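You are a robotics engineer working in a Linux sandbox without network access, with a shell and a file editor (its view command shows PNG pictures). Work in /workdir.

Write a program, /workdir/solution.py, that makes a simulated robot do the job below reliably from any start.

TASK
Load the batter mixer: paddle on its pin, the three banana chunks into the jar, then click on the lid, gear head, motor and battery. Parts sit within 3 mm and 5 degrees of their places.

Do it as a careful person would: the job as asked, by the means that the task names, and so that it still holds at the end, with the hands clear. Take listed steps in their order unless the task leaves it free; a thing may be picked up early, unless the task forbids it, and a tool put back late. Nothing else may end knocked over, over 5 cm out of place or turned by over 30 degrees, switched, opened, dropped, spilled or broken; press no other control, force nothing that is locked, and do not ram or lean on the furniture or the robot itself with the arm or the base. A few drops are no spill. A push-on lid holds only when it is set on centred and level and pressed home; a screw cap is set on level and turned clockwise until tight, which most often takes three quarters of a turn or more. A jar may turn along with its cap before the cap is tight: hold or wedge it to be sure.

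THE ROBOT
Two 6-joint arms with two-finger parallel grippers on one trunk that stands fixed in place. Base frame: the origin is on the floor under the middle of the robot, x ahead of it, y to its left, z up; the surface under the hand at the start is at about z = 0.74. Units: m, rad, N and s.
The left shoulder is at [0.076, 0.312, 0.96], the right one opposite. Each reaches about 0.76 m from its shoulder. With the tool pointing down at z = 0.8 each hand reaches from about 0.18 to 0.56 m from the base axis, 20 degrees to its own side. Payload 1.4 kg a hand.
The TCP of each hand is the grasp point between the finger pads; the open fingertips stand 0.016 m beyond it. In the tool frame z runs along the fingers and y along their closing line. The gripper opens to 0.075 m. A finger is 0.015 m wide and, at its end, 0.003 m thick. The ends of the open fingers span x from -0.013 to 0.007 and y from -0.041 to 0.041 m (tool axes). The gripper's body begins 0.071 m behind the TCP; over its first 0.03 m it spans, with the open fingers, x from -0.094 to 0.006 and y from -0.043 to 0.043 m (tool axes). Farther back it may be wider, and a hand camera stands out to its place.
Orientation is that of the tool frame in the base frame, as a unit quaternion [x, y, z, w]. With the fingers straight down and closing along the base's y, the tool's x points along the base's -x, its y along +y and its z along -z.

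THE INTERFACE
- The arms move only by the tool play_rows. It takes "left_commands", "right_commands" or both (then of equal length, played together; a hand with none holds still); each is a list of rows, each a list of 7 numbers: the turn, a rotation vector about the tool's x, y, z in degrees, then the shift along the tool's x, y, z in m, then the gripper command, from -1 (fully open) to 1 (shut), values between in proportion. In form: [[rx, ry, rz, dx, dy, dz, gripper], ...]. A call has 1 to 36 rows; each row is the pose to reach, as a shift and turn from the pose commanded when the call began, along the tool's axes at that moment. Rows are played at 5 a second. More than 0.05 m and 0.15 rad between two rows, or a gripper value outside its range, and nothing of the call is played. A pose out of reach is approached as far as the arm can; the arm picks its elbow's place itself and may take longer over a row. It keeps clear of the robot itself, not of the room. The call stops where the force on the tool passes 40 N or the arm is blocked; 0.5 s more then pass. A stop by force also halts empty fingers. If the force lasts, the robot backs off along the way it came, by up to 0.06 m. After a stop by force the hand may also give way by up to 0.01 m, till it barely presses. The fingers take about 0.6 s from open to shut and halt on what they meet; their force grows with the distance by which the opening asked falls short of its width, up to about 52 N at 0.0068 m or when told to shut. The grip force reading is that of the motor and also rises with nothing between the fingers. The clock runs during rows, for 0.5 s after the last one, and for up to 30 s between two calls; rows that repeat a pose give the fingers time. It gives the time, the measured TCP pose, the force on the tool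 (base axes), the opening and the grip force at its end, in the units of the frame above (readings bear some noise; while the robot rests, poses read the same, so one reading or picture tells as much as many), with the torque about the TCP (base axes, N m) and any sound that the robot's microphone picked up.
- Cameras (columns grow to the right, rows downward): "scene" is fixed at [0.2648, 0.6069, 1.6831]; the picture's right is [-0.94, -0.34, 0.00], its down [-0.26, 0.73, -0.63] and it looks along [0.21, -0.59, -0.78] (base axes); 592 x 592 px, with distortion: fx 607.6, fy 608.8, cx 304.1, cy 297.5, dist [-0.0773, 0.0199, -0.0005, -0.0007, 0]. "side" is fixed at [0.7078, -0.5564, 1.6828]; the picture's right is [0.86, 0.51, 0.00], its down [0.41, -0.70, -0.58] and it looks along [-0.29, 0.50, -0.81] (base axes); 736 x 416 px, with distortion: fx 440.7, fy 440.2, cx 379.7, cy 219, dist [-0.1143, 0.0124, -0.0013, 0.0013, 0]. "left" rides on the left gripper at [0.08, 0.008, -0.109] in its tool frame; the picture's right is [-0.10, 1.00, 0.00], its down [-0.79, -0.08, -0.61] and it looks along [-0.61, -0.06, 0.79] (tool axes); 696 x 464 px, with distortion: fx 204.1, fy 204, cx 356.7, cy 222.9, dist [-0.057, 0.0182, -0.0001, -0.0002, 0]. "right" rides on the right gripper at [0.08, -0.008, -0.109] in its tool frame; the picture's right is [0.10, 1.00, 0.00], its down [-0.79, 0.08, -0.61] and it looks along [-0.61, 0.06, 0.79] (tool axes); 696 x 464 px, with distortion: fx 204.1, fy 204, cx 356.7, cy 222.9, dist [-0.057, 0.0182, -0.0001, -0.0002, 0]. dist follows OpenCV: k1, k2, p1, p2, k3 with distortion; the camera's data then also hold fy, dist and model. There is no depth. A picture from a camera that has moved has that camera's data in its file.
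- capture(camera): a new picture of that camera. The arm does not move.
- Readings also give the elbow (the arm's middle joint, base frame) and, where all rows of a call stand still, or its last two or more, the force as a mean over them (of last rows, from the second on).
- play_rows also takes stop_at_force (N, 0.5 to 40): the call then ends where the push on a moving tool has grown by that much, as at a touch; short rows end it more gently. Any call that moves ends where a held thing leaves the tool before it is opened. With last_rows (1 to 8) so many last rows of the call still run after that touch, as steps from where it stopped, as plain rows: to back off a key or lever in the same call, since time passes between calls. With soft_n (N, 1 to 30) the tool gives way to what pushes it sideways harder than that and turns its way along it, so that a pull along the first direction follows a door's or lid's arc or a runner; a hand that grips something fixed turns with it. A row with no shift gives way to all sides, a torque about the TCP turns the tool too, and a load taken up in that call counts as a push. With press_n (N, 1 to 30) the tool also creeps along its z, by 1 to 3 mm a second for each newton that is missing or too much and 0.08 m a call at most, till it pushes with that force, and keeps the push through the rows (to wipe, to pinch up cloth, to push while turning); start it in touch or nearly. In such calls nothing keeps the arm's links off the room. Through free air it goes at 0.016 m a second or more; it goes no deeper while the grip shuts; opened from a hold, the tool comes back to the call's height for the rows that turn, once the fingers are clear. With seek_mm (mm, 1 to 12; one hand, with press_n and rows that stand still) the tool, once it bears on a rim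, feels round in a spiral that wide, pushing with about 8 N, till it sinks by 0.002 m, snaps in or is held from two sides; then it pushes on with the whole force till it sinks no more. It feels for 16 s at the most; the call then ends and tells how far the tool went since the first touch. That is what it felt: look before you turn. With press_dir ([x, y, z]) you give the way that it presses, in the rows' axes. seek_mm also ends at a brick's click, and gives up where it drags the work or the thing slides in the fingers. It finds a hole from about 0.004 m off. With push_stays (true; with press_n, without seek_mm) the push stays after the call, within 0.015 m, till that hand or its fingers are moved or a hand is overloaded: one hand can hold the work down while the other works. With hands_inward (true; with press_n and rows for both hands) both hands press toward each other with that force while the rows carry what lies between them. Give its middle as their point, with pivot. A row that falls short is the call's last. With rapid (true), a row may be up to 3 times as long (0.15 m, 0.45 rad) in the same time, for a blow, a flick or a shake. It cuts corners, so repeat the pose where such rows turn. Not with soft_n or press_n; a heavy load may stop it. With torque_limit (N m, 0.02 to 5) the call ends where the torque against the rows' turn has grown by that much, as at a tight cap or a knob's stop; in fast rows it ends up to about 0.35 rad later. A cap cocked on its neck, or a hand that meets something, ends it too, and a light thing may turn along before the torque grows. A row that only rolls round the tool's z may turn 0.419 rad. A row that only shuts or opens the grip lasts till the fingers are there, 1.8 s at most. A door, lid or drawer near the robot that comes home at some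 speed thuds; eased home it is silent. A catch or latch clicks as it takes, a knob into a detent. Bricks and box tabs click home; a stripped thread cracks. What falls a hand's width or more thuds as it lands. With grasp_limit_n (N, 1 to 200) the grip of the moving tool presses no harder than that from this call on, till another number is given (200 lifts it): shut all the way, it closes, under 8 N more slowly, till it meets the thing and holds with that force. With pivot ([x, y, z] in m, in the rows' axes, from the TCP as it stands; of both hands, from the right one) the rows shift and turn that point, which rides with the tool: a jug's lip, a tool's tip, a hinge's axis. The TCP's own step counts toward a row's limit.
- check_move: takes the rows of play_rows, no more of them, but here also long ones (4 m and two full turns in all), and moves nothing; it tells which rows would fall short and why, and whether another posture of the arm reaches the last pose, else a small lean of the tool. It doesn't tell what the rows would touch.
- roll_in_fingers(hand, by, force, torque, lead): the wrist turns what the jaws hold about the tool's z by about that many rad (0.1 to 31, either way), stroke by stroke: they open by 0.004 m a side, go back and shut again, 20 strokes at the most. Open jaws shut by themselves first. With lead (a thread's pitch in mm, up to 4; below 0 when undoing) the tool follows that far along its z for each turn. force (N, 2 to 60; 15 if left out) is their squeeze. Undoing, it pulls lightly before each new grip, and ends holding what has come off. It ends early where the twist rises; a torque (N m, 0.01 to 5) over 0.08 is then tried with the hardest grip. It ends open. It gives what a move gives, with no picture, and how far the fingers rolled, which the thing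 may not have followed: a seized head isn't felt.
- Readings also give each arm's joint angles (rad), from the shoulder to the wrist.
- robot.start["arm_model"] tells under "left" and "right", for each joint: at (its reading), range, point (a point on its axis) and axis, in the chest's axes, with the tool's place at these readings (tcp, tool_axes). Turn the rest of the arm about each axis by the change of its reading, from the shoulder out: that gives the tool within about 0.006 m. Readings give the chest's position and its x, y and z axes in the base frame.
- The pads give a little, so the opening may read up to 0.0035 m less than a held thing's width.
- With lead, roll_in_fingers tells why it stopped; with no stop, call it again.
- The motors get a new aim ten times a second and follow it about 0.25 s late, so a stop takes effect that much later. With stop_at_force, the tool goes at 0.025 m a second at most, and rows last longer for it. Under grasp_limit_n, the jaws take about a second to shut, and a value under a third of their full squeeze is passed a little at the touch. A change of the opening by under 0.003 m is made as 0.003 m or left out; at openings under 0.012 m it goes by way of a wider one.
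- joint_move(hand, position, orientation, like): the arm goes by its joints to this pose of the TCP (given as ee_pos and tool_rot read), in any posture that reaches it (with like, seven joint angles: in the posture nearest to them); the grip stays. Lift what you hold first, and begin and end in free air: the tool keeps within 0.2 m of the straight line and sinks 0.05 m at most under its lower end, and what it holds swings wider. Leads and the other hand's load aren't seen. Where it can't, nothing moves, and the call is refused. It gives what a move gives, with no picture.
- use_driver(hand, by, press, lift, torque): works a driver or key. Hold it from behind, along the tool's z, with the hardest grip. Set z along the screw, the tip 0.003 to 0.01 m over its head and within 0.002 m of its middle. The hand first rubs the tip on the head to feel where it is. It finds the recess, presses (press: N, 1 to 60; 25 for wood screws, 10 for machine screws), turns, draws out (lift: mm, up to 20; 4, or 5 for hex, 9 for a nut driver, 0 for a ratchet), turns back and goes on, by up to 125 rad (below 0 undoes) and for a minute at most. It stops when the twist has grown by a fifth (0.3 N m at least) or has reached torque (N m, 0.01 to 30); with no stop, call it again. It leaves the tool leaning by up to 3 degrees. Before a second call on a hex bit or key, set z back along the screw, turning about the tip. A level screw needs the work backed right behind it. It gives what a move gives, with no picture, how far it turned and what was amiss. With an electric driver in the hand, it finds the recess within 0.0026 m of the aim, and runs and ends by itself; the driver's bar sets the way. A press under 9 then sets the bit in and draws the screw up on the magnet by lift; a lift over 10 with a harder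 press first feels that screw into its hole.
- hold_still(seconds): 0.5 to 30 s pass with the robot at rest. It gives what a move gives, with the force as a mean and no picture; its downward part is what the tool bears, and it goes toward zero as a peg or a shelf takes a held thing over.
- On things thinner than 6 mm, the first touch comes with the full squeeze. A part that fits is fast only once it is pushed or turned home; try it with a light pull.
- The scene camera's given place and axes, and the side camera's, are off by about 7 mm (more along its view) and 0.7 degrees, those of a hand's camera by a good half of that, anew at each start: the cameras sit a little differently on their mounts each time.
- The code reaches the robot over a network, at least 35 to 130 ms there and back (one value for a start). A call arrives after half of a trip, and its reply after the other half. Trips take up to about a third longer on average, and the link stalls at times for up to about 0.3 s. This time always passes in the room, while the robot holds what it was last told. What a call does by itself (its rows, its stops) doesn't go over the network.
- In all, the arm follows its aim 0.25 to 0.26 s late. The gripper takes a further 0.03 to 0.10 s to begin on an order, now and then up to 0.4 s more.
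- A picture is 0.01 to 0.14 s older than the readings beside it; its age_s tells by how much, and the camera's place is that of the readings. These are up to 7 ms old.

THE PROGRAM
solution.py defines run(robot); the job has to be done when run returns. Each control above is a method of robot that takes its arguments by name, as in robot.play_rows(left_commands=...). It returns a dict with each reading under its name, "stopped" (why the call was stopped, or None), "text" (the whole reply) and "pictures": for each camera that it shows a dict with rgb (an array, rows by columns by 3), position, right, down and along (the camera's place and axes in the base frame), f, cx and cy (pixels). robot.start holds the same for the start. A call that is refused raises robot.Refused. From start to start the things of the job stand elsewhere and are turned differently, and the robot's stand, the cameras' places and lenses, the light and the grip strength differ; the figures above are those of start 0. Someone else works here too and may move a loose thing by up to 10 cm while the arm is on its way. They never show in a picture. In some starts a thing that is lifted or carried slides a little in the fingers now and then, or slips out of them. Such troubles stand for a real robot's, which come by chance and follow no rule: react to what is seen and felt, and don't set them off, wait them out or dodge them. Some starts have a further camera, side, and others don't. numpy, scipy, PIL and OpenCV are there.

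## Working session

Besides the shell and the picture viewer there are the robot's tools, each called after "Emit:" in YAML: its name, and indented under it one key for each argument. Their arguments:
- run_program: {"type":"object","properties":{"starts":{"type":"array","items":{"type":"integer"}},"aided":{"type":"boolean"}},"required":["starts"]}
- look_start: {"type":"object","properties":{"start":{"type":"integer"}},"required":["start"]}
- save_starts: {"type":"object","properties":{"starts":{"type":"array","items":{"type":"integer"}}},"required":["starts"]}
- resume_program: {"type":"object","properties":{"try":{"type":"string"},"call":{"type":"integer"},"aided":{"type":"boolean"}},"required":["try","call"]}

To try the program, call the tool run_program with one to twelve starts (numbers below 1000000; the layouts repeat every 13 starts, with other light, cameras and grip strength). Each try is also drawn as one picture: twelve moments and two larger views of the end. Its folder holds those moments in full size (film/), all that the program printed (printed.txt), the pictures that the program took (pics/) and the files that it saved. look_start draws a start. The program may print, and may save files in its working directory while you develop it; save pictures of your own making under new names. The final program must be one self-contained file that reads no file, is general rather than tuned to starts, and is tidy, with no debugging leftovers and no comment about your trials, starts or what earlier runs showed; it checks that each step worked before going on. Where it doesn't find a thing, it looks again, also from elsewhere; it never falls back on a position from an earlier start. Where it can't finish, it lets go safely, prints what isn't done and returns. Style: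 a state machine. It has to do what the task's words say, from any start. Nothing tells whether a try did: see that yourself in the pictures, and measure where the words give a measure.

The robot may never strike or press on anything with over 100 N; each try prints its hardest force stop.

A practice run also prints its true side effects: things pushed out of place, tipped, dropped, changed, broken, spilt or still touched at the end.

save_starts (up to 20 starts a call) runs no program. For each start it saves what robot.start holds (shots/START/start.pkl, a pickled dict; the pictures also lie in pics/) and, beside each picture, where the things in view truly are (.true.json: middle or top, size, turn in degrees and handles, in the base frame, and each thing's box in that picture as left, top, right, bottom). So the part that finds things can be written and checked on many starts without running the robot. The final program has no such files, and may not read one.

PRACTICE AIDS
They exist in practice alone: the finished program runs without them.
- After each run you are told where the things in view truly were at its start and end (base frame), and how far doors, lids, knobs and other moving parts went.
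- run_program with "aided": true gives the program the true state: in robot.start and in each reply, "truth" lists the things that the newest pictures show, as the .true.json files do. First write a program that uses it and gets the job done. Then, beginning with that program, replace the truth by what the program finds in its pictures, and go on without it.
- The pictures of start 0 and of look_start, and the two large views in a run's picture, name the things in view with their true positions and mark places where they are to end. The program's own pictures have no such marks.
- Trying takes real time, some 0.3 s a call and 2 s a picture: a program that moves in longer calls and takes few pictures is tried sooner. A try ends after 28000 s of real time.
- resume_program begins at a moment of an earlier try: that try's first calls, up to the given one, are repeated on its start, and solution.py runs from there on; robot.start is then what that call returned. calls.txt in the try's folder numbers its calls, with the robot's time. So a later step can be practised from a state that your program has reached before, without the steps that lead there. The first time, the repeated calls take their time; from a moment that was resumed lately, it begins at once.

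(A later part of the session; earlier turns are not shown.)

```bash
cd /workdir && cat src/p4_motion.py; cat dev/debug.py
```

```text
# ---------------------------------------------------------------- moving the soft arms

STIFFNESS = np.array([80, 80, 80, 10, 10, 10.0])
FLEX = 0.0007
LEAST_SQUEEZE, GENTLE_SQUEEZE = 0.35, 1.4
STEP_SHIFT, STEP_TURN, MOST_ROWS = 0.04, 0.13, 36


class Setback(Exception):
    """A step did not go as it should have."""


def read_joints(reply, side):
    """Joint readings, refined with the more finely given position of the tool."""
    q = np.array(reply[side + "_joint angles"], float)[[0, 1, 3, 4, 5, 6]]
    place = forward(side, q)[:3, 3]
    J = jacobian(side, q, place)[:3]
    return q + J.T @ np.linalg.solve(J @ J.T + 0.04 * np.eye(3), np.array(reply[side + "_ee_pos"]) - place)


def steps_between(side, a, b):
    """How many rows the way from one set of joint angles to another takes."""
    change = inverse(forward(side, a)) @ forward(side, b)
    return max(np.linalg.norm(change[:3, 3]) / STEP_SHIFT, np.linalg.norm(turn_vector(change[:3, :3])) / STEP_TURN,
               abs(b - a).max() / STEP_TURN)


class Body:
    """The robot with its two arms, and the scene that its readings and pictures keep up to date."""

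    def __init__(self, robot):
        self.robot = robot
        self.scene = Scene({side: read_joints(robot.start, side) for side in SIDES})
        self.arms = {side: Arm(self, side) for side in SIDES}
        self.clicks = 0

    def call(self, control, **arguments):
        try:
            reply = getattr(self.robot, control)(**arguments)
        except self.robot.Refused as refusal:
            self.forget_aims()
            raise Setback(f"{control} was refused: {refusal}")
        for side in SIDES:
            self.scene.move(side, read_joints(reply, side), reply[side + "_grip_width"])
            self.arms[side].squeeze = reply[side + "_grip_force"]
        self.clicks += bool(re.search("heard:.*(snap|click)", reply["text"]))
        return reply

    def forget_aims(self):
        """After any stop, both arms are commanded to stay wherever they were then."""
        for arm in self.arms.values():
            arm.aim = None

    def picture(self, side):
        return Picture(self.robot.capture(camera=side)["pictures"][side], self.scene.cameras[side])


class Arm:
    """One arm. Goals are true joint angles; aims lead them by what friction and load take away."""

    def __init__(self, body, side):
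        self.body, self.side, self.tool = body, side, body.scene.tools[side]
        self.aim, self.grip, self.weight, self.squeeze = None, -1.0, 0.0, 0.0
        self.friction = np.array([[0.4, 1.05, 0.9, 0.8, 0.5, 0.5], [0.4, 1.45, 1.0, 0.8, 0.5, 0.5]]) * DEG

    @property
    def joints(self):
        return self.tool.true_joints()

    @property
    def width(self):
        return self.body.scene.widths[self.side]

    def pose(self):
        return self.tool.pose()

    def hold_here(self):
        """Make the commanded pose known by commanding the one that is read."""
        aim = self.tool.joints.copy()
        T = forward(self.side, aim)
        self.body.call("joint_move", hand=self.side, position=T[:3, 3].tolist(),
                       orientation=Rotation.from_matrix(T[:3, :3]).as_quat().tolist())
        self.aim = aim

    def grips(self):
        """Whether the fingers feel something between them; a light grip may need more than one reading."""
        for _ in range(2):
            if self.squeeze <= LEAST_SQUEEZE:
                self.body.call("hold_still", seconds=0.5)
        return self.squeeze > LEAST_SQUEEZE and self.width > 5 * MM

    def play(self, aims):
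        if self.aim is None:
            self.hold_here()
        rows = [self.aim]
        for aim in np.clip(aims, JOINT_LOW + 0.01, JOINT_HIGH - 0.01):
            rows += list(np.linspace(rows[-1], aim, int(steps_between(self.side, rows[-1], aim)) + 2)[1:])
        for first in range(1, len(rows), MOST_ROWS):
            batch, start = rows[first:first + MOST_ROWS], inverse(forward(self.side, self.aim))
            changes = [start @ forward(self.side, aim) for aim in batch]
            commands = [[*(turn_vector(T[:3, :3]) / DEG).tolist(), *T[:3, 3].tolist(), self.grip] for T in changes]
            reply = self.body.call("play_rows", **{self.side + "_commands": commands})
            stopped, self.aim = reply["stopped"] or ("out of reach" in reply["text"] and "fell short"), batch[-1]
            if stopped:
                self.body.forget_aims()
                if "left the tool" not in stopped or (self.weight and not self.grips()):
                    raise Setback(f"the {self.side} arm {stopped}")
                return self.play(rows[first + int(re.search(r"row (\d+)", stopped)[1]):] or rows[-1:])

    def set_opening(self, width):
        if self.aim is None:
            self.hold_here()
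        self.grip = float(np.clip(1 - 2 * width / OPENING, -1, 1))
        self.play([self.aim])

    def pinch(self, width):
        """Close on a soft thing, up to a millimetre tighter each time, till the fingers just feel it.

        The jaws go by whole millimetres and add a long step if they end short of what is asked, so a little less is asked.
        """
        for _ in range(6):
            self.set_opening(width + 4.5 * MM)
            width = self.width - np.floor((self.width - width) / MM) * MM
            self.set_opening(width + 0.35 * MM)
            first = self.squeeze
            self.set_opening(width + 0.35 * MM)
            if (first + self.squeeze) / 2 > GENTLE_SQUEEZE:
                break
            width -= 1.15 * MM

    def bend(self, q, force, point=None):
        """How far the aims have to lead for the tool to exert a force."""
        point = forward(self.side, q)[:3, 3] if point is None else point
        return jacobian(self.side, q, point)[:3].T @ force / STIFFNESS

    def lead(self, direction):
        return np.where(direction > 0, self.friction[0], self.friction[1]) * direction

    def follow(self, path, pace=0.8):
        """Go through joint waypoints, easing in and out."""
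        path = np.array([self.joints, *path])
        marks = np.cumsum([0] + [steps_between(self.side, a, b) + 1e-6 for a, b in zip(path[:-1], path[1:])])
        count = int(marks[-1] / pace) + 3
        speed = np.minimum(np.minimum(np.arange(count) + 1, count - np.arange(count)), 3)
        stations = np.cumsum(np.append(0, speed)) / speed.sum() * marks[-1]
        points = np.column_stack([np.interp(stations, marks, column) for column in path.T])
        direction, aims = np.zeros(6), []
        for before, q in zip(points[:-1], points[1:]):
            direction = np.clip(direction + (q - before) / (0.25 * DEG), -1, 1)
            aims.append(q - self.tool.local + 0.9 * self.lead(direction) + self.bend(q, UP * self.weight))
        self.play(aims + aims[-1:])
        self.learn_friction(np.sign(direction) * (abs(path[-1] - path[-2]) > 2 * DEG))

    def settle(self, goal, point, tolerance):
        """Bring a point over its goal with the nimble wrist, moving as few of the sticky big joints as will do."""
        slant = 2 * DEG * tolerance / MM
        allowed = np.array([tolerance, tolerance, 1.2 * MM + tolerance, slant, slant, 4 * DEG])
        J = jacobian(self.side, goal, point) / allowed[:, None]
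        stress, effects = np.array([4, 4, 1, 1, 1, 1]), np.linalg.norm(J, axis=0)

        def size(miss):
            return max(np.hypot(*miss[:2]), abs(miss[2]), np.hypot(*miss[3:5]), abs(miss[5]))

        if self.aim is None:
            self.hold_here()
        for _ in range(12):
            miss = J @ (goal - self.joints)
            if size(miss) < 1 or abs(self.lag()).max() > 3.2 * DEG:
                return
            for big in ([], [0], [2], [1], [0, 2], [0, 1], [0, 1, 2]):
                step, moving = np.zeros(6), big + [3, 4, 5]
                A = J[:, moving] * stress[:, None]
                step[moving] = np.linalg.solve(A.T @ A + np.diag(0.05 * effects[moving]) ** 2, A.T @ (miss * stress))
                if size(miss - J @ step) < 0.8:
                    break
            step *= effects * abs(step) > 0.4
            if not step.any():
                return
            self.nudge(step)

    def nudge(self, step):
        """Move some joints a little while friction holds the others."""
        before, sign, size = self.tool.joints, np.sign(step), 0.7 * abs(step)
        rest = before + self.bend(self.joints, UP * self.weight)
        push = np.maximum((self.aim - rest) * sign + np.maximum(size, 0.12 * DEG), 0.85 * abs(self.lead(sign)) + size)
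        aim = rest + np.where(sign != 0, sign * push, (self.friction[0] - self.friction[1]) / 2)
        self.play([aim, aim])
        self.learn_friction(sign * ((self.tool.joints - before) * sign > 0.2 * DEG))

    def glide(self, goal, rows):
        """Move the joints that differ from a goal evenly to it; friction holds the others, and the wrist is left yielding."""
        sign = np.sign(goal - self.joints) * (abs(goal - self.joints) > 0.1 * DEG)
        lead = np.where(sign != 0, self.lead(sign) * [1, 1, 1, 0.7, 0.7, 0.7], (self.friction[0] - self.friction[1]) / 2)
        self.play([q - self.tool.local + lead + self.bend(q, UP * self.weight) for q in np.linspace(self.joints, goal, rows)])

    def lag(self):
        """How far the joints trail their aims, beyond what the load explains."""
        return self.aim - self.tool.joints - self.bend(self.joints, UP * self.weight)

    def learn_friction(self, direction):
        """Take up the lag of the joints that have just moved."""
        lag = self.lag() * direction
        for joint in np.flatnonzero(direction):
            row = int(direction[joint] < 0)
            self.friction[row, joint] += 0.35 * (np.clip(lag[joint], 0.1 * DEG, 2.6 * DEG) - self.friction[row, joint])

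    def line(self, T):
        """Joint waypoints along the straight way to a tool pose."""
        path = straight(self.side, self.pose(), T)
        if path is None:
            raise Setback(f"the {self.side} arm cannot reach along its way")
        return path

    def go(self, T, point=None, tolerance=None, pace=0.3):
        """Take the tool straight to a pose, and settle there if a tolerance is given."""
        path = self.line(T)
        if tolerance is None or abs(path[-1] - self.joints).max() > 0.8 * DEG:
            self.follow(path, pace)
        if tolerance is not None:
            self.settle(path[-1], T[:3, 3] if point is None else point, tolerance)

    def push(self, q, point, forces):
        """Bear down on what stops the tool at some joint angles with one force after another, by leading the aims."""
        self.play([q - self.tool.local + self.bend(q, UP * (self.weight - force), point) * (1 + FLEX * STIFFNESS)
                   + np.eye(6)[1] * self.friction[0, 1] * min(1, force / 2) for force in forces])


def sunk(side, q, point, shift):
    """Joint angles that raise or lower a point on the tool with the shoulder and the wrist's pitch alone."""
    q, goal, place = q.copy(), point + shift, apply(inverse(forward(side, q)), point)
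    for _ in range(3):
        point = apply(forward(side, q), place)
        q[[1, 3]] += np.linalg.lstsq(jacobian(side, q, point)[:3, [1, 3]], goal - point, rcond=None)[0]
    return q


def straight(side, start, end):
    """Joint waypoints between two tool poses, or None if one is out of reach."""
    shift, swing = end[:3, 3] - start[:3, 3], turn_vector(end[:3, :3] @ start[:3, :3].T)
    shares = np.linspace(0, 1, int(np.linalg.norm(shift) / 0.012) + 2)[1:]
    path = solve_joints(side, np.array([pose(turn(swing * k) @ start[:3, :3], start[:3, 3] + shift * k) for k in shares]))
    return path if ((path > JOINT_LOW) & (path < JOINT_HIGH)).all() else None


# ======== debug
import pickle, time, os, sys, traceback
np.set_printoptions(precision=1, suppress=True, linewidth=170)
KINDS={k.name:k for k in (JAR,SAUCER,PADDLE,CHUNK,LID,GEAR,MOTOR,BATTERY,PEG)}
TRUE={'mixer jar':JAR,'mixing paddle':PADDLE,'banana chunk':CHUNK,'splash lid':LID,'gear head':GEAR,'motor unit':MOTOR,'battery pack':BATTERY,'banana saucer':SAUCER}
class Dbg: calls=[];n=0;pics=[];job=None;log=None;truth=[];t0=time.time();quiet=0;t=0;state=''
def depth(m): return 1+depth(m.first) if isinstance(m,Joined) else 0
def dump_scene(S):
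    return dict(frames=[(type(f).__name__,getattr(f,'side',None) or (f.kind.name if isinstance(f,Thing) else None),S.frames.index(f.parent) if f.parent in S.frames else None,f.local.copy(),getattr(f,'joints',None),{k:v for k,v in vars(f).items() if isinstance(v,(int,float,bool,tuple))}) for f in S.frames],cov=S.covariance.copy(),widths=dict(S.widths),board=S.board,depth=depth(S.mixer))
def load_scene(d,S=None):
    S=S or Scene(PARKED);del S.frames[4:]
    for i,(tp,name,par,local,joints,more) in enumerate(d['frames']):
        if i>=4: S.frames.append(Thing(KINDS[name],local))
        S.frames[i].local=local;vars(S.frames[i]).update(more)
        if joints is not None: S.frames[i].joints=joints
    for f,e in zip(S.frames,d['frames']): f.parent=None if e[2] is None else S.frames[e[2]]
    S.mixer=JAR.shape
    for k in (PADDLE,LID,GEAR,MOTOR,BATTERY)[:d.get('depth',0)]: S.mixer=Joined(S.mixer,k.shape.first if k is PADDLE else k.shape,pose(p=UP*k.seat))
    if S.one(JAR): S.one(JAR).shape=S.mixer
    S.covariance=d['cov'].copy();S.widths=dict(d['widths']);S.board=d['board'];return S
def L(*a):
    if Dbg.log: print(*a,file=Dbg.log,flush=True)
def wrap(cls,name,after):
    f=getattr(cls,name)
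    def g(self,*a,**k):
        r=f(self,*a,**k);after(self,r,*a,**k);return r
    setattr(cls,name,g)
def held_note():
    j=Dbg.job
    if j and j.thing and j.jar and j.thing in j.scene.frames and j.thing.kind is not CHUNK and j.thing.parent is not None:
        o=(inverse(j.seat())@j.thing.pose())[:3,3];t=j.offset()[2]
        if np.hypot(*o[:2])<.03: return f'off {np.array2string(j.jar.pose()[:3,:3]@o*1000,precision=2)} tilt {t/DEG:.1f}'
    return ''
def close_pics(S):
    for e in Dbg.pics[-4:]: e.setdefault('after',dump_scene(S))
_call=Body.call
def call(self,control,**k):
    close_pics(self.scene) if control!='capture' else 0;Dbg.n+=1;r=_call(self,control,**k);Dbg.t=r['time'];Dbg.last=r;Dbg.calls.append(dict(n=Dbg.n,state=Dbg.state,k=k,r={a:b for a,b in r.items() if a not in('pictures','truth')},q={s:self.scene.tools[s].joints.copy() for s in SIDES},off={s:self.scene.tools[s].local.copy() for s in SIDES},before={s:self.arms[s].aim for s in SIDES},weight={s:self.arms[s].weight for s in SIDES}))
    if control=='capture': return r
    h=k.get('hand') or [s for s in SIDES if s+'_commands' in k][0] if control!='hold_still' else Dbg.job.arm.side
    if control=='hold_still': k['hand']=h;L('   hold_still',r[h+'_grip_force'])
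    extra=[l for l in r['text'].split('\n') if not l.startswith(('left_','right_','time','chest','truth','left joints','right joints'))]
    if Dbg.state in VERBOSE or extra: L(f"   #{Dbg.n} {h[0]} n{len(k.get(h+'_commands',()))} F{np.array(r[h+'_force'])} w{r[h+'_grip_width']*1000:.1f} g{r[h+'_grip_force']}",held_note(),' | '.join(extra)[:200])
    return r
Body.call=call
def picture(self,side):
    Dbg.n+=1;r=self.robot.capture(camera=side);d=r['pictures'][side];Dbg.truth=r.get('truth') or []
    Dbg.pics.append(dict(n=Dbg.n,side=side,state=Dbg.state,pic={k:v for k,v in d.items() if k!='rgb'},png=cv2.imencode('.png',np.asarray(d['rgb']))[1],before=dump_scene(self.scene),truth=Dbg.truth))
    j=Dbg.job;tn=''
    if j.thing and j.thing.kind is not CHUNK:
        a=[t for t in Dbg.truth if TRUE.get(t['name']) is j.thing.kind];b=[t for t in Dbg.truth if t['name']=='mixer jar']
        if a and b and np.linalg.norm(np.array(a[0]['centre'][:2])-b[0]['centre'][:2])<.03: tn=f"TRUE d{(np.array(a[0]['centre'])-b[0]['centre'])[:2]*1000} foot{(a[0]['foot_top_z'][0]-b[0]['foot_top_z'][0])*1000:.0f} tilt{a[0]['tilt']} jar{b[0]['centre']}"
    L(f'  pic{len(Dbg.pics)-1} #{Dbg.n} {side}',tn);return Picture(d,self.scene.cameras[side])
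Body.picture=picture
def err(t):
    c=[x for x in Dbg.truth if TRUE.get(x['name']) is t.kind]
    if not c: return ''
    x=min(c,key=lambda x:np.linalg.norm(t.middle()-x['centre']));return f"e{(t.middle()-x['centre'])*1000} tl{angle_between(t.pose()[:3,2],UP)/DEG:.0f}/{x['tilt']}"
def on_fit(self,r,picture,frame,shape,*a,**k):
    Dbg.q=r
    if isinstance(frame,Thing): frame.q=r or 0.0
wrap(Estimate,'fit',on_fit)
wrap(Scene,'refit',lambda s,r,p,t,*a,**k: r is not None and not Dbg.quiet and (t.parent or t is Dbg.job.thing or t.kind is JAR or not r) and L(f'     {t.kind.name} {"ok" if r else "FAIL"} {Dbg.q:.2f}',err(t) if t.parent is None else '',held_note() if t is Dbg.job.thing else ''))
def on_find(s,r,p,k,*a,**kw):
    L('     find',k.name,r and f'{r.q:.2f} {err(r)}')
wrap(Scene,'find',on_find)
wrap(Scene,'find_board',lambda s,r,p:L('     board',np.round(s.board[:2,3],3).tolist(),round(np.arctan2(s.board[1,0],s.board[0,0])/DEG,1),[(t['centre'],t['yaw']) for t in Dbg.truth if 'board' in t['name']]))
def on_pick(s,r,*a,**k):
    if r: G=r.grasp;L(f'     pick {r.side} c{r.cost:.1f} th{np.arctan2(-G[2,0],-G[2,2])/DEG:.0f} sk{np.arcsin(G[2,1])/DEG:.0f} h{G[2,3]*1000:.0f} staged={r.staged} q{solve_joints(r.side,s.thing.pose()@G)/DEG}')
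    else: L('     pick none')
wrap(Planner,'pick',on_pick)
_hold=Job.check_hold
def check_hold(self,*a):
    Dbg.quiet=1;b=self.thing.local;T=None
    try: res=_hold(self,*a)
    finally: Dbg.quiet=0
    t=self.thing;S=self.scene;sv=S.save();q=S.fit(a[0],t,t.shape,S.screens(a[0],t),9);S.restore(sv)
    L(f'     hold q{q:.2f} slid {np.linalg.norm((t.local@inverse(b))[:3,3])*1000:.1f}mm {angle_between(b[:3,2],t.local[:3,2])/DEG:.1f}deg w{self.arm.width*1000:.1f}',held_note());return res
Job.check_hold=check_hold
wrap(Arm,'pinch',lambda s,r,w:L('     pinch',[(round(c['r'][s.side+'_grip_width']*1000,1),c['r'][s.side+'_grip_force']) for c in Dbg.calls[-18:] if c['state']==Dbg.state and c['r'][s.side+'_grip_width']<.0295]))
_settle=Arm.settle
def settle(self,goal,point,tol):
    n=Dbg.n;_settle(self,goal,point,tol);L(f'     settle {Dbg.n-n} calls',jacobian(self.side,goal,point)[:3]@(goal-self.joints)*1000,'lag',(self.aim-self.tool.joints-self.bend(self.joints,UP*self.weight))/DEG)
Arm.settle=settle
def on_contents(s,r,p):
    if getattr(Dbg,'cont',None) is not None and Dbg.job.thing not in s.scene.frames:
        c=r-Dbg.cont;c=abs(c-np.median(c));L('     contents',[round(float(np.mean(c>t)),3) for t in (.05,.1,.15,.2)],'in view',round(np.mean(r>0),2))
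    Dbg.cont=r
wrap(Job,'jar_contents',on_contents)
def state(name):
    f=getattr(Job,name)
    def g(self):
        Dbg.state=name;L(f'== {name} {self.steps[0].name if self.steps else ""} #{Dbg.n} t={Dbg.t:.0f} real={time.time()-Dbg.t0:.0f}')
        if name in SAVE_AT:
            d={k:v for k,v in vars(self).items() if k not in('body','scene','arms','thing','arm','steps','pick','survey','fallen','phantoms','handle')}
            pickle.dump(dict(n=Dbg.n,state=name,scene=dump_scene(self.scene),vars=d,steps=[k.name for k in self.steps],fallen=[k.name for k in self.fallen],pick=self.pick and tuple(self.pick),handle=self.handle and tuple(self.handle),thing=self.scene.frames.index(self.thing) if self.thing in self.scene.frames else None,arm=self.arm and self.arm.side,arms={s:{k:v for k,v in vars(a).items() if k not in('body','tool')} for s,a in self.arms.items()}),open(f'state{Dbg.n}_{name}.pkl','wb'))
        if STOP(self,name): return None
        try: return f(self)
        except Setback as e: L('  !! ',e);raise
    g.__name__=name;setattr(Job,name,g)
SAVE_AT=('choose','carry','insert','recover','stage');VERBOSE=('insert','press','release','stage','make_room','regrip');RESUME=None;STOP=lambda job,name:False
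for n in 'survey choose approach grasp carry stage drop make_room align aim insert press regrip release inspect recover finish give_up'.split(): state(n)
def run(robot):
    Dbg.log=open('log.txt','w');Dbg.pics=[];Dbg.calls=[];Dbg.n=0;Dbg.t0=time.time();job=Dbg.job=Job(robot)
    if RESUME:
        d=pickle.load(open(RESUME,'rb'));load_scene(d['scene'],job.scene);vars(job).update(d['vars']);job.steps=[KINDS[k] for k in d['steps']];Dbg.n=d['n'];job.fallen={KINDS[k] for k in d.get('fallen',())}
        job.pick=d['pick'] and Pick(*d['pick']);job.handle=d.get('handle') and Pick(*d['handle']);job.thing=d['thing'] and job.scene.frames[d['thing']];job.arm=d['arm'] and job.arms[d['arm']]
        for s,v in d['arms'].items(): vars(job.arms[s]).update(v)
        job.survey=getattr(job,d['state'])
    try: job.run()
    except Exception: L(traceback.format_exc());print(traceback.format_exc()[-500:])
    finally: close_pics(job.scene);pickle.dump(Dbg.calls,open('calls.pkl','wb'));pickle.dump(Dbg.pics,open('pics.pkl','wb'));print('left to do',len(job.steps),'calls',Dbg.n,'real %.0f'%(time.time()-Dbg.t0))
```

```bash
cd /workdir && cat src/p5_plan.py
```

```text
# ---------------------------------------------------------------- planning

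OTHER = {"left": "right", "right": "left"}
SPINS = np.array([pose(rz(angle)) for angle in np.arange(36) * 10 * DEG])
HAND_CORNERS = {side: np.vstack([PALM.corners, CUFF.corners, CAMERA_CASE[side].corners]) for side in SIDES}
DETOURS = np.pad([(-0.15, 0, 0), (-0.3, 0.1, 0.1), (-0.3, 0.3, 0), (-0.55, 0.25, 0.2), (-0.6, 0.6, -0.1), (-0.9, 0.6, 0.2),
                  (0, -0.3, 0.3), (0, -0.6, 0.6)], ((0, 0), (1, 2)))
ROOMY_LOW, ROOMY_HIGH = np.array([[-1.3, -1.43, 0.52, -1.43, 0.44, -1.96], [1.3, 1.95, 2.85, 1.43, 2.7, 1.96]])
LEAFLET_FOOT, LEAFLET_LEAN, LEAST_REACH = 0.135, 0.35, 0.22
STAGING_COST, ROLLING_COST, CRAMPED = 2.0, 0.3, 9.0
HOVER, ABOVE, JAR_SHIFT = 4 * MM, 30 * MM, 38 * MM
STAGING_SPOTS = [(x, y, z) for x, z in ((-0.19, TABLE_TOP - BOARD_TOP), (-0.05, 0)) for y in np.arange(-4, 5) * 0.085]

Pick = namedtuple("Pick", "cost side grasp opening staged")


def lookout(side, inward, reach, height, tilt):
    """Joint angles with the hand swung in toward the robot's middle and leaning forward, both by degrees."""
    heading = SIDES[side] * inward * DEG
    place = shoulder(side) * [1, 1, 0] + [reach * np.cos(heading), reach * np.sin(heading), height]
    return solve_joints(side, pose(leaning(heading, tilt * DEG), place))


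PARKED = {side: lookout(side, 0, 0.33, 0.97, 32) for side in SIDES}


def strain(q):
    """How awkward postures are; without end where they leave no room for corrections."""
    roomy = ((q > ROOMY_LOW) & (q < ROOMY_HIGH)).all(axis=-1)
    cost = (3 * np.maximum(abs(q[..., 0]) - 0.8, 0) ** 2 + 10 * np.maximum(1.0 - q[..., 2], 0) ** 2
            + 2 * np.maximum(q[..., 2] - 2.3, 0) ** 2 + 0.6 * (q[..., 4] - np.pi / 2) ** 2 + 0.15 * q[..., 5] ** 2)
    return np.where(roomy, cost, np.inf)


def crowding(slack):
    cost = 0.4 * np.maximum(1 - slack / (5 * MM), 0) ** 2 + np.maximum(-slack / MM, 0)
    return np.where(slack > -7 * MM, cost, np.inf)


class Room:
    """What one arm has to keep clear of, at some opening and perhaps with a thing in hand."""

    def __init__(self, scene, side, width, skip=(), others=None, close=()):
        self.side, self.width, self.board = side, width, inverse(scene.board)
        tool = scene.tools[side]
        things = [thing for thing in scene.things() if thing not in skip]
        held = [apply(thing.local, thing.shape.skin) for thing in things if thing.parent is tool]
        self.load = held[0] if held else np.zeros((0, 3))
        self.things = [(thing.shape, inverse(thing.pose()), apply(thing.pose(), thing.shape.skin), thing.middle(),
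                        0 if thing.kind is SAUCER or thing in close else 5 * MM)
                       for thing in things if thing.parent is not tool]
        other = scene.tools[OTHER[side]]
        others = [other.true_joints()] if others is None else others
        self.blocks = [(block, inverse(T), apply(T, block.middle)) for q in others for block, T in arm_blocks(other.side, q, OPENING)]
        self.leaflet = max([LEAFLET_FOOT] + [apply(self.board, each[2])[:, 0].max() for each in self.things])
        self.tips = np.vstack([apply(place, block.corners) for block, place in gripper_blocks(width)[:4]] + [HAND_CORNERS[side]])

    def floor_slack(self, points, margins):
        local = apply(self.board, points)
        behind = self.leaflet + LEAFLET_LEAN * local[..., 2] - local[..., 0] + 10 * MM + np.maximum(abs(local[..., 1]) - 0.36, 0)
        gaps = [points[..., 2] - TABLE_TOP, BOARD.distance(local), behind, PLINTH.distance(points)]
        return (np.min(gaps, axis=0) - margins).min(axis=-1)

    def rough_slack(self, tools):
        """Room between the hand and the table, board or leaflet, for many tool poses at once."""
        points = np.einsum("nij,kj->nki", tools[:, :3, :3], self.tips) + tools[:, None, :3, 3]
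        return self.floor_slack(points, 0.04 * np.linalg.norm(self.tips, axis=1))

    def slack(self, q):
        """Room to spare round the arm, beyond a margin that grows with the distance from the fingers."""
        T, blocks = forward(self.side, q), arm_blocks(self.side, q, self.width)
        points = np.vstack([apply(place, block.points) for block, place in blocks] + [apply(T, self.load)])
        margins = np.minimum(0.04 * np.linalg.norm(points - T[:3, 3], axis=1), 15 * MM)
        slack = min(self.floor_slack(points, margins), np.hypot(*(T[:3, 3] - shoulder(self.side))[:2]) - LEAST_REACH, 40 * MM)
        for shape, back, skin, middle, berth in self.things:
            near = np.linalg.norm(points - middle, axis=1) < 0.08 + max(shape.height / 2, 0.05)
            if near.any():
                gaps = [block.distance(apply(inverse(place), skin)).min() - margin * MM
                        for (block, place), margin in zip(blocks, (0, 1, 0, 1, 3, 4, 4))]
                slack = min(slack, min(*gaps, (shape.distance(apply(back, points[near])) - margins[near]).min()) - berth)
        for block, back, middle in self.blocks:
            near = np.linalg.norm(points - middle, axis=1) < block.span + 0.07
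            if near.any():
                slack = min(slack, block.distance(apply(back, points[near])).min() - 25 * MM)
        return slack

    def rough_cost(self, ways, extra=0.0):
        """For rows of tool poses, what it costs to reach all of a row, leaving the things aside."""
        cost = np.zeros(ways.shape[:-3]) + extra
        for stage in range(ways.shape[-3]):
            left = np.isfinite(cost)
            cost[left] += strain(solve_joints(self.side, ways[left, stage])) / ways.shape[-3]
        left = np.isfinite(cost)
        cost[left] += crowding(self.rough_slack(ways[left, 0]))
        return cost

    def choose(self, ways, extra=0.0, checks=(), tries=150):
        """Of rows of tool poses, the cheapest whose poses are all clear: (cost, index), or (inf, None).

        The checks give further costs for a row's index, and are asked only where it matters.
        """
        rough, best = self.rough_cost(ways, extra), (np.inf, None)
        for i in np.argsort(rough)[:tries]:
            if rough[i] >= best[0]:
                break
            cost = rough[i]
            for q in solve_joints(self.side, ways[i]):
                if cost < best[0]:
                    cost += 0.5 * crowding(self.slack(q))
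            for check in checks:
                if cost < best[0]:
                    cost += check(i)
            best = min(best, (cost, i), key=lambda each: each[0])
        return best

    def toll(self, start, T):
        """Nothing if there is a free way from some joint angles to a tool pose, else without end."""
        return 0 if self.route(start, solve_joints(self.side, T)) else np.inf

    def route(self, start, goal):
        """Joint waypoints to a goal that keep clear of everything, or None."""
        return self.route_with(18 * MM, start, goal) or self.route_with(8 * MM, start, goal)

    def route_with(self, berth, start, goal):
        ends = [(forward(self.side, q)[:3, 3], min(self.slack(q), berth) - 2 * MM) for q in (start, goal)]

        def clear(a, b):
            points = np.linspace(a, b, int(2.5 * steps_between(self.side, a, b)) + 2)[1:]
            for q in points[np.argsort(np.arange(len(points)) % 4)]:
                place = forward(self.side, q)[:3, 3]
                if self.slack(q) < min(berth, *(slack + 0.1 * np.linalg.norm(place - end) for end, slack in ends)):
                    return False
            return True

        def detours(q, moves):
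            points = np.clip(q + moves, JOINT_LOW + 0.1, JOINT_HIGH - 0.1)
            return [q] + [point for point in points if clear(q, point)]

        if clear(start, goal):
            return [goal]
        shuffle = np.random.default_rng(0).normal
        for moves in (DETOURS, *(DETOURS * shuffle(1, 0.3, DETOURS.shape) + shuffle(0, 0.2, DETOURS.shape) for _ in range(4))):
            pairs = sorted(itertools.product(detours(start, moves), detours(goal, moves)),
                           key=lambda pair: abs(pair[0] - start).sum() + abs(pair[1] - goal).sum())
            for a, b in pairs[1:]:
                if clear(a, b):
                    return [a, b, goal]
        return None


def access(scene, side, tools):
    """A check of tool poses by their index: whether the arm can get there as things stand now."""
    room, start = Room(scene, side, scene.widths[side]), scene.tools[side].true_joints()
    return lambda i: room.toll(start, tools[i])


def stand_off(tools):
    """Where the hand looks from before it reaches for a thing."""
    return shifted(tools, 22 * MM * UP - 55 * MM * tools[..., :3, 2])


def lift_height(kind):
    return 50 * MM if kind is PADDLE else 35 * MM


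def picking(tools, kind):
    return np.stack([tools, (tools + stand_off(tools)) / 2, stand_off(tools), lifted(tools, lift_height(kind))], axis=-3)


def clear_height(kind):
    """How far over its seat a part is well clear of the jar and of what is on it."""
    return JAR.shape.height - kind.seat + ABOVE / 2 if kind is PADDLE else kind.travel + ABOVE


def seating(tools, kind):
    return np.stack([tools, lifted(tools, clear_height(kind))], axis=-3)


def grasps(kind):
    """Tool poses in a thing's frame, closing across its axis, each with how little it is liked."""
    options = [(pose(leaning(0, lean * DEG), UP * height) @ pose(p=-UP * short * MM),
                0.15 * rank + 0.06 * short + 0.15 * ((abs(lean) - 40) / 30) ** 2)
               for lean in range(-75, 151, 5)
               for rank, height in enumerate(kind.grip_heights) for short in (0, 5, 10)]
    return np.array([grasp for grasp, _ in options]), np.array([cost for _, cost in options])


def turns_from(T, tools):
    """The angles by which tool poses are turned from one pose."""
    return np.arccos(np.clip((np.einsum("nij,ij->n", tools[:, :3, :3], T[:3, :3]) - 1) / 2, -1, 1))


def fit_to_press(grasp, leeway):
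    """Whether the tool leans so that it can press the thing home and its camera can watch."""
    return abs(np.arctan2(-grasp[2, 0], -grasp[2, 2]) - 47.5 * DEG) < 27.5 * DEG + leeway and abs(grasp[2, 1]) < 0.1


class Planner:
    """Finds how to hold a thing so that it can be fitted, if need be after setting it down another way."""

    def __init__(self, scene, thing):
        self.scene, self.thing, self.kind = scene, thing, thing.kind
        self.grasps, self.liking = grasps(self.kind)
        self.rooms = {side: Room(scene, side, self.kind.opening, [thing], [PARKED[OTHER[side]]], scene.things(JAR))
                      for side in SIDES}
        self.seat = scene.one(JAR).pose() @ pose(p=UP * self.kind.seat)
        self.fitting = {side: np.array([self.fitting_cost(side, grasp) for grasp in self.grasps]) for side in SIDES}
        self.stages = None

    def fitting_cost(self, side, grasp):
        if self.kind is CHUNK:
            return 0.0 if np.isfinite(self.rooms[side].rough_cost(self.over_jar(side)[:, None])).any() else np.inf
        if not fit_to_press(grasp, 1 * DEG):
            return np.inf
        return 2 * self.rooms[side].choose(seating(self.seat @ SPINS @ grasp, self.kind), tries=3)[0]

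    def over_jar(self, side):
        place = apply(self.seat, UP * (JAR.shape.height + 50 * MM))
        return np.array([pose(leaning(bearing(side, place), tilt * DEG), place) for tilt in (30, 50, 65)])

    def staging_places(self):
        """Free poses on the board or before it, each with what it costs to go on from there."""
        if self.stages is None:
            turns = [rz(angle) @ ry(90 * DEG) @ rz(90 * DEG) for angle in np.arange(12) * 30 * DEG] * (self.kind is not LID)
            turns += [np.eye(3)] * (self.kind is not PADDLE)
            others = [thing for thing in self.scene.things() if thing is not self.thing]
            spots = [spot for spot in apply(self.scene.board, STAGING_SPOTS)
                     if all(np.hypot(*(spot - other.middle())[:2]) > other.shape.radius + 0.08 for other in others)]
            skin = self.kind.shape.skin
            places = np.array([pose(R, spot - R[:, 2] * self.kind.shape.height / 2 * [1, 1, 0] - UP * (skin @ R[2]).min())
                               for spot in spots for R in turns])
            onward = np.full(len(places), np.inf)
            for side in SIDES:
                total = self.liking + self.fitting[side]
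                for i in np.argsort(total)[:min(12, np.isfinite(total).sum())]:
                    onward = np.minimum(onward, total[i] + self.staging_costs(side, places, self.grasps[i]).min(axis=1))
            onward += ROLLING_COST * (places[:, 2, 2] < 0.5)
            self.stages = places[np.isfinite(onward)], onward[np.isfinite(onward)]
        return self.stages

    def staging_costs(self, side, places, grasp):
        return self.rooms[side].rough_cost(picking(places[:, None] @ SPINS @ grasp, self.kind)[:, :, ::2])

    def holds(self):
        """Tool poses round the thing as it rests, with each one's grasp and how far it is off square."""
        T = self.thing.pose()
        lying = abs(T[2, 2]) < 0.5
        if lying:
            T = T @ pose(rz(np.arctan2(T[2, 1], T[2, 0])))
        tools, grasp = (T @ SPINS @ self.grasps[:, None]).reshape(-1, 4, 4), np.repeat(np.arange(len(self.grasps)), len(SPINS))
        keep = (tools[:, 2, 2] < -0.2) & (abs(tools[:, 2, 1]) < 0.55)
        skews = np.repeat([0, -10, 10, -20, 20, -27, 27] if lying else [0], keep.sum())
        tools, grasp = np.resize(tools[keep], (len(skews), 4, 4)), np.resize(grasp[keep], len(skews))
        for skew in set(skews):
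            tools[skews == skew, :3, :3] = rz(skew * DEG) @ tools[skews == skew, :3, :3]
        return tools, grasp, abs(skews)

    def pick(self, hand=None, like=None, unlike=()):
        """The cheapest way to take the thing up, or None.

        If given, it is with that hand and turned much like one tool pose, and rather unlike some others.
        """
        (tools, grasp, skews), options = self.holds(), []
        if hand:
            alike = turns_from(like, tools) < 13 * DEG
            tools, grasp, skews = tools[alike], grasp[alike], skews[alike]
        ways, dislike = picking(tools, self.kind), self.liking[grasp]
        for T in unlike:
            if np.linalg.norm(T[:3, 3] - self.thing.middle()) < 50 * MM:
                dislike = dislike + np.maximum(1 - turns_from(T, tools) / (35 * DEG), 0)
        for staged, side in itertools.product((False, True), [hand] if hand else SIDES):
            if staged and (any(each.cost < STAGING_COST for each in options) or not len(self.staging_places()[0])):
                break
            opening = OPENING if staged and self.kind.grip_radius > 20 * MM else self.kind.opening
            room = Room(self.scene, side, opening, others=[PARKED[OTHER[side]]], close=[self.thing])
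            checks = [] if hand else [lambda i: room.toll(PARKED[side], ways[i, 2])]
            if staged:
                (places, onward), known = self.staging_places(), {}

                def later(i):
                    if grasp[i] not in known:
                        known[grasp[i]] = (self.staging_costs(side, places, self.grasps[grasp[i]]).min(axis=1) + onward).min()
                    return known[grasp[i]] - onward.min()

                costs = STAGING_COST + onward.min() + dislike + 0.04 * skews
                cost, index = room.choose(ways, costs, [later, *checks], 1500)
            else:
                costs = np.where(skews, np.inf, dislike + self.fitting[side][grasp])
                cost, index = room.choose(ways, costs, checks, 600)
            if index is not None:
                options.append(Pick(cost, side, inverse(self.thing.pose()) @ tools[index], opening, staged))
        return min(options, key=lambda each: each.cost, default=None)

    def seat_pose(self, side):
        """The pose of the tool with the held thing on its seat, or None if this hold will not do."""
        grasp = inverse(self.thing.local)
        ways = seating(self.seat @ SPINS @ grasp, self.kind)
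        cost, index = self.rooms[side].choose(ways, checks=[access(self.scene, side, ways[:, -1])])
        return ways[index, 0] if cost < 6 and fit_to_press(grasp, 10 * DEG) else None

    def stage_pose(self, side):
        """The pose of the tool with the held thing set down for a better grasp, or None."""
        places, onward = self.staging_places()
        if not len(places):
            return None
        places = places[:, None] @ SPINS
        lowest = (places[..., 2, :3] @ self.kind.shape.skin.T).min(axis=2)
        places, rise = places.reshape(-1, 4, 4), (lowest[:, :1] - lowest).ravel()
        ways = picking(lifted(places, rise[:, None]) @ inverse(self.thing.local), self.kind)
        costs = np.repeat(onward, len(SPINS)) + rise / (10 * MM)
        index = self.rooms[side].choose(ways, costs, [access(self.scene, side, ways[:, -1])])[1]
        return None if index is None else ways[index, 0]


def jar_shift(scene, thing, cost):
    """A small shift of the jar on the board that makes a thing much cheaper to take up, or None."""
    jar = scene.one(JAR)
    start, away, best = jar.local, unit((jar.middle() - thing.middle()) * [1, 1, 0]), None
    for angle in (0, 30, -30, 60, -60, 90, -90):
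        shift = rz(angle * DEG) @ away * JAR_SHIFT
        jar.local = shifted(start, shift)
        gaps = [np.hypot(*(jar.middle() - other.middle())[:2]) - other.shape.radius for other in scene.things() if other is not jar]
        if scene.over_board(jar.middle()) > 42 * MM and min(gaps) > JAR.shape.radius + 15 * MM:
            pick = Planner(scene, thing).pick()
            if pick and pick.cost < min(cost, CRAMPED):
                cost, best = pick.cost, shift
    jar.local = start
    return best


def drop_pose(scene, side, chunk, taken):
    """A low tool pose from which a chunk falls into the jar away from the paddle and from earlier chunks."""
    jar, room = scene.one(JAR).pose(), Room(scene, side, 2 * CHUNK.grip_radius + 6 * MM, close=scene.things(JAR))
    in_hand, heading = apply(chunk.local, UP * CHUNK.shape.height / 2), bearing(side, jar[:3, 3])
    tools, costs = [], []
    for around, depth, swing, tilt in itertools.product(range(0, 360, 20), (30, 20, 10, 0), (-30, 0, 30), range(15, 70, 10)):
        spot = rz(around * DEG) @ [29 * MM, 0, JAR.shape.height - depth * MM]
        R = leaning(heading + swing * DEG, tilt * DEG)
        tools.append(pose(R, apply(jar, spot) - R @ in_hand))
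        costs.append(0.025 * (30 - depth) + sum(3 * max(0, 1 - np.hypot(*(spot - each)[:2]) / (40 * MM)) for each in taken))
    tools = np.array(tools)
    ways = np.stack([lifted(tools, height * MM) for height in (0, 20, 65)], axis=1)
    index = room.choose(ways, np.array(costs), [access(scene, side, ways[:, -1])], 500)[1]
    return None if index is None else tools[index]


def vantage(scene, side, target, others, across, best_dip):
    """Joint angles from which a hand's camera sees a place from near by, clear of some postures of the other arm.

    It looks as nearly as it can at right angles to the direction `across`, and down by `best_dip` degrees.
    """
    room, mount = Room(scene, side, OPENING, others=others), inverse(camera_mount(side))
    screens = [(block, inverse(T)) for block, T in arm_blocks(OTHER[side], others[0], 50 * MM)]
    ring = target + 20 * MM * SPINS[::6, :3, 0]
    cameras, costs = [], []
    for heading, dip, distance, aside in itertools.product(np.arange(-130, 131, 10) * DEG, (14, 26, 40),
                                                           (0.16, 0.19, 0.22, 0.26, 0.31), (-32, -16, 0, 16, 32)):
        sight = rz(heading) @ ry(dip * DEG)[:, 0]
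        R = rz(heading + aside * DEG) @ ry((70 + dip) * DEG) @ rz(90 * DEG)
        cameras.append(pose(R, target - sight * distance))
        skew = max(abs(np.cross(unit(across * [1, 1, 0]), rz(heading)[:, 0])[2]), 0.1)
        costs.append(8 * distance / skew + 0.012 * abs(dip - best_dip) + 0.003 * abs(aside))

    def hidden(i):
        eye = cameras[i][:3, 3]
        return 2 * np.any([block.hides(apply(back, ring), apply(back, eye)) for block, back in screens], axis=0).mean()

    tools = np.array(cameras) @ mount
    index = room.choose(tools[:, None], np.array(costs), [hidden, access(scene, side, tools)], 600)[1]
    return None if index is None else solve_joints(side, tools[index])
```

```bash
cd /workdir && head -300 src/p6_task.py
```

```text
# ---------------------------------------------------------------- the job

STEPS = (PADDLE, CHUNK, CHUNK, CHUNK, LID, GEAR, MOTOR, BATTERY)
SEARCH_ORDER = (JAR, LID, MOTOR, BATTERY, GEAR, SAUCER, PADDLE, CHUNK)
LOOKOUTS = ((30, 0.36, 0.96, 32), (-22, 0.36, 0.96, 30), (5, 0.45, 0.95, 25), (0, 0.27, 1.0, 0), (45, 0.27, 1.0, 5),
            (-40, 0.27, 1.0, 5))
NEAR, PLAIN_SIGHT = 0.33, 0.68
PRESSES, HELD_PRESS = (6, 11, 16, 20, 24, 28, 33), 14
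JAR_INSIDE = np.array([(x, y, 42 * MM) for x, y in square(46 * MM, 3 * MM) if np.hypot(x, y) < 46 * MM])
ALLOWANCES = (0, 0, 1.3, -1.3, 2.5, -2.5)
MOST_SETBACKS, MOST_APPROACHES = 8, 16


class Job:
    """A state machine: each state is a method that returns the next one, or None at the end."""

    def __init__(self, robot):
        self.body = Body(robot)
        self.scene, self.arms = self.body.scene, self.body.arms
        self.arm = self.arms["left"]
        self.steps, self.drops, self.fallen, self.phantoms, self.tried = list(STEPS), [], set(), [], {}
        self.thing = self.pick = self.origin = self.home = self.handle = None
        self.setbacks = self.approaches = self.misses = self.regrips = self.unproven = 0
        self.jar_shifted = False

    def run(self):
        state = self.survey
        while state:
            try:
                state = state()
            except Setback as setback:
                print(f"Setback: {setback}")
                self.setbacks += 1
                state = None if state == self.give_up else self.recover if self.setbacks <= MOST_SETBACKS else self.give_up

    # ------------------------------------------------------------ getting about

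    @property
    def helper(self):
        return self.arms[OTHER[self.arm.side]]

    def travel(self, arm, goal):
        if abs(goal - arm.joints).max() > 2 * DEG:
            path = Room(self.scene, arm.side, arm.width).route(arm.joints, goal)
            if path is None:
                raise Setback(f"no free way for the {arm.side} arm")
            arm.follow(path, 0.5 if arm.weight else 0.8)

    def travel_to(self, arm, T):
        goal = solve_joints(arm.side, T)
        if np.isnan(goal).any():
            raise Setback(f"out of the {arm.side} arm's reach")
        self.travel(arm, goal)

    def park(self, *arms):
        for arm in arms:
            self.travel(arm, PARKED[arm.side])

    def back_off(self):
        self.arm.go(stand_off(self.arm.pose()), pace=0.4)

    def get_clear(self):
        """Draw the hand out of where it is: straight up with a load, else backward and up."""
        arm, T = self.arm, self.arm.pose()
        room = Room(self.scene, arm.side, arm.width)
        way = UP * 60 * MM if self.holds() else (stand_off(T) - T)[:3, 3]
        paths = [straight(arm.side, T, shifted(T, share * way)) for share in (0, 0.4, 0.7, 1, 1.4, 1.8)]
        paths = [path for path in paths if path is not None]
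        if paths:
            arm.follow(max(paths, key=lambda path: min(room.slack(path[-1]), 12 * MM)), 0.2)

    # ------------------------------------------------------------ finding things

    @property
    def jar(self):
        return self.scene.one(JAR)

    def loose(self, *kinds):
        return [thing for thing in self.scene.things() if thing.parent is None and thing.kind in kinds]

    def missing(self):
        wanted = self.steps + [JAR]
        return [kind for kind in SEARCH_ORDER if len(self.scene.things(kind)) < wanted.count(kind)]

    def both_pictures(self):
        return [self.body.picture(arm.side) for arm in (self.arm, self.helper)]

    def look(self, side, but=None):
        """Take a picture, place the camera by the things at rest in it, and follow up those that have been moved."""
        picture = self.body.picture(side)
        eye = picture.frame.pose()[:3, 3]
        for thing in self.loose(*SEARCH_ORDER):
            distance = np.linalg.norm(thing.middle() - eye)
            if thing is not but and distance < SIGHT and self.scene.refit(picture, thing) == 0 and distance < NEAR:
                self.scene.find_again([picture], thing)
        return picture

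    def may_lie(self, kind):
        """A test of the places where a kind of thing is to be looked for."""
        board, saucer = self.scene.board, self.scene.one(SAUCER)

        def allowed(grid):
            free = grid[..., 0] < 0.72 if board is None else (grid - board[:2, 3]) @ board[:2, 0] < BOARD_SIZE[0] + 25 * MM
            if kind is CHUNK and saucer and kind not in self.fallen:
                free = within(saucer.middle(), 70 * MM)(grid)
            for phantom in self.phantoms:
                free = free & ~(within(phantom.middle(), 25 * MM)(grid) & (phantom.kind is kind))
            return free

        return allowed

    def dismiss(self, thing):
        """Give a sighting up; after a faint one, the thing is looked for elsewhere first."""
        self.scene.remove(thing)
        if thing.best_fit < PLAIN_SIGHT:
            self.phantoms.append(thing)

    def gather(self, pictures, kinds):
        """Look in pictures for what is missing of some kinds."""
        for kind in kinds:
            while kind in self.missing() or (kind is SAUCER and CHUNK in self.missing() and not self.scene.one(SAUCER)):
                thing = self.scene.find(pictures, kind, self.may_lie(kind), kind in self.fallen)
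                if thing is None:
                    break
                for picture in pictures:
                    self.scene.refit(picture, thing)

    def search(self, kinds):
        """Look from one place after another till nothing of some kinds is missing."""
        for view in (None, *LOOKOUTS):
            for side, arm in self.arms.items():
                if not set(kinds) & set(self.missing()):
                    return
                goal = PARKED[side] if view is None else lookout(side, *view)
                self.park(self.arms[OTHER[side]])
                if Room(self.scene, side, OPENING).slack(goal) > 10 * MM:
                    self.travel(arm, goal)
                    self.gather([self.look(side)], SEARCH_ORDER)

    # ------------------------------------------------------------ checks

    def holds(self):
        return bool(self.thing) and self.thing.parent is self.arm.tool and self.arm.grips()

    def check_hold(self, picture, doubt=1.0):
        """Measure how the thing lies in the fingers, where it may have slid or swung. Returns whether it shows."""
        scene, thing, T = self.scene, self.thing, self.arm.pose()
        if not self.holds():
            raise Setback(f"the {thing.kind.name} has left the fingers")
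        saved, start, fits = scene.save(), thing.local, []
        for swing, spread in ((0, doubt), (0, 4), (15, 3), (-15, 3), (30, 3), (-30, 3), (50, 4), (-50, 4)):
            thing.local = pose(ry(swing * DEG)) @ start
            scene.loosen(thing, spread * np.array([1.5, 0.3, 1.5]) * MM, spread * np.array([1, 2, 1]) * DEG, T[:3, 3], T[:3, :3])
            fits.append(((scene.refit(picture, thing, TRACKED) or 0) * (0.55 if swing else 0.85 if fits else 1), scene.save()))
            scene.restore(saved)
            if max(quality for quality, _ in fits) > (0.5 if len(fits) > 1 else 0.7):
                break
        quality, best = max(fits, key=lambda each: each[0])
        if quality:
            scene.restore(best)
        return quality > 0

    def check_jar(self, pictures):
        """Make sure of the jar's place. Returns how far it is from where it was thought to be."""
        before = self.jar.pose()
        self.scene.loosen(self.jar, [1.5 * MM, 1.5 * MM, 0], 0)
        fits = [self.scene.refit(picture, self.jar, TRACKED) for picture in pictures]
        if max(fit or 0 for fit in fits) < JAR.enough and not self.scene.find_again(pictures, self.jar) and not any(fits):
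            raise Setback("the jar is not where it was")
        return np.linalg.norm((self.jar.pose() - before)[:3, 3])

    def measure(self, doubt=0.3):
        """Both cameras measure the held thing against the jar. Returns how far the jar has moved."""
        pictures = self.both_pictures()
        seen = self.check_hold(pictures[0], doubt)
        moved, T = self.check_jar(pictures), self.arm.pose()
        self.scene.loosen(self.thing, [1.2 * MM, 0, 1.2 * MM], [0, 1.5 * DEG, 0], T[:3, 3], T[:3, :3])
        if not (self.scene.refit(pictures[1], self.thing, TRACKED) or seen):
            raise Setback(f"the {self.thing.kind.name} does not show between the fingers")
        return moved

    def jar_contents(self, picture):
        """The brightness with which the inside of the jar shows, point by point."""
        pixels = picture.project(apply(inverse(picture.frame.pose()) @ self.jar.pose(), JAR_INSIDE))
        return np.log(picture.sample(picture.smooth, pixels[None])[0, :, :2].mean(axis=1) + 6) * picture.contains(pixels)

    def seat(self):
        return self.jar.pose() @ pose(p=UP * self.thing.kind.seat)

    def offset(self):
        """How far the thing's foot is beside and above its seat, and its tilt."""
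        T = inverse(self.seat()) @ self.thing.pose()
        return np.hypot(*T[:2, 3]), T[2, 3], angle_between(T[:3, 2], UP)

    def check_seat(self, height, doubt):
        """Look for the released part at about some height over its seat. Returns whether it shows."""
        thing, pictures = self.thing, self.both_pictures()
        self.check_jar(pictures)
        thing.local = pose(turn_between(thing.local[:3, 2], UP) @ thing.local[:3, :3], apply(self.seat(), UP * height))
        self.scene.loosen(thing, [2 * MM, 2 * MM, doubt], [2 * DEG, 2 * DEG, 6 * DEG])
        return any([self.scene.refit(picture, thing, TRACKED) for picture in pictures])

    # ------------------------------------------------------------ handling

    def tool_for(self, foot):
        """The tool pose that stands the held thing along the jar's axis, with its foot at a point."""
        T = self.thing.pose()
        return pose(turn_between(T[:3, 2], self.jar.pose()[:3, 2]) @ T[:3, :3], foot) @ inverse(self.thing.local)

    def hover(self, gap):
        """The tool pose with the held thing a gap short of entering, from which it comes to its seat level."""
        side, seat = self.arm.side, self.seat()[:3, 3]
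        q = sunk(side, self.arm.line(self.tool_for(seat))[-1], seat, UP * self.thing.kind.travel)
        q[1] += gap / jacobian(side, q, seat)[2, 1]
        return forward(side, q)

    def reach_for(self, thing):
        """Bring the open fingers round a thing, looking to see that they are."""
        scene, arm = self.scene, self.arm
        for _ in range(3):
            arm.go(thing.pose() @ self.pick.grasp, tolerance=1 * MM)
            scene.loosen(thing, [1.5 * MM, 1.5 * MM, 0], 0.3 * DEG, thing.middle())
            if not scene.refit(self.body.picture(arm.side), thing, 0.35):
                raise Setback(f"the {thing.kind.name} is not between the fingers")
            if np.linalg.norm((thing.pose() @ self.pick.grasp - arm.pose())[:3, 3]) < 2.5 * MM:
                break

    def close_on(self, thing):
        """Shut the fingers on a thing, which lines its axis up between them."""
        arm, width = self.arm, 2 * thing.kind.grip_radius
        if thing.kind is CHUNK:
            arm.pinch(width - 0.6 * MM)
        else:
            arm.set_opening(0)
        if not (arm.grips() and -7 * MM < arm.width - width < 9 * MM):
            arm.set_opening(self.pick.opening)
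            raise Setback(f"the fingers missed the {thing.kind.name}")
        self.scene.attach(thing, arm.tool)
        axis = thing.local[:3, 2]
        crossing = thing.local[:3, 3] - axis * (thing.local[:3, 3] @ axis)
        if arm.width < width + 1 * MM:
            thing.local = pose(turn_between(axis, axis * [1, 0, 1]), crossing * [1, 0, 1]) @ shifted(thing.local, -crossing)

    def let_go(self, opening):
        self.arm.weight = 0
        self.scene.attach(self.thing, None)
        self.arm.set_opening(opening)

    def set_down(self):
        """Set the held thing down on a free place, or else where it was taken from."""
        arm, thing = self.arm, self.thing
        goal = Planner(self.scene, thing).stage_pose(arm.side) if self.jar else None
        place = self.origin if goal is None else goal @ thing.local
        self.travel_to(arm, lifted(place @ inverse(thing.local), lift_height(thing.kind)))
        self.check_hold(self.look(arm.side))
        self.lower_to(place)

    def lower_to(self, place):
        """Bring the held thing gently down on a place close by, and leave it there."""
        arm, thing, T = self.arm, self.thing, self.thing.pose()
        goal = pose(turn_between(T[:3, 2], place[:3, 2]) @ T[:3, :3], place[:3, 3]) @ inverse(thing.local)
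        arm.go(lifted(goal, 8 * MM), tolerance=1.5 * MM)
        down = sunk(arm.side, arm.joints, thing.middle(), -UP * 11 * MM)
        arm.glide(down, 6)
        arm.weight = 0
        arm.push(down, thing.middle(), [0.5, 0.5])
        self.let_go(OPENING)
        self.back_off()

    def next_step(self):
        self.steps.pop(0)
        self.thing, self.tried = None, {}
        self.setbacks = self.approaches = self.regrips = self.body.clicks = 0
        return self.choose

    # ------------------------------------------------------------ states

    def survey(self):
        for side, arm in self.arms.items():
            arm.hold_here()
            arm.follow([PARKED[side]])
        pictures = [self.body.picture(side) for side in SIDES]
        for side, picture in zip(SIDES, pictures):
            self.scene.align_camera(picture, side)
        self.gather(pictures, [JAR, SAUCER])
        self.scene.find_board(pictures)
        self.gather(pictures, SEARCH_ORDER)
        self.search(SEARCH_ORDER)
        return self.choose

    def choose(self):
        if not self.steps:
            return self.finish
        kind = self.steps[0]
        if not (self.jar and self.loose(kind)):
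            self.search([JAR, kind])
        if not (self.jar and self.loose(kind)):
            if self.jar and kind is CHUNK and self.unproven:
```

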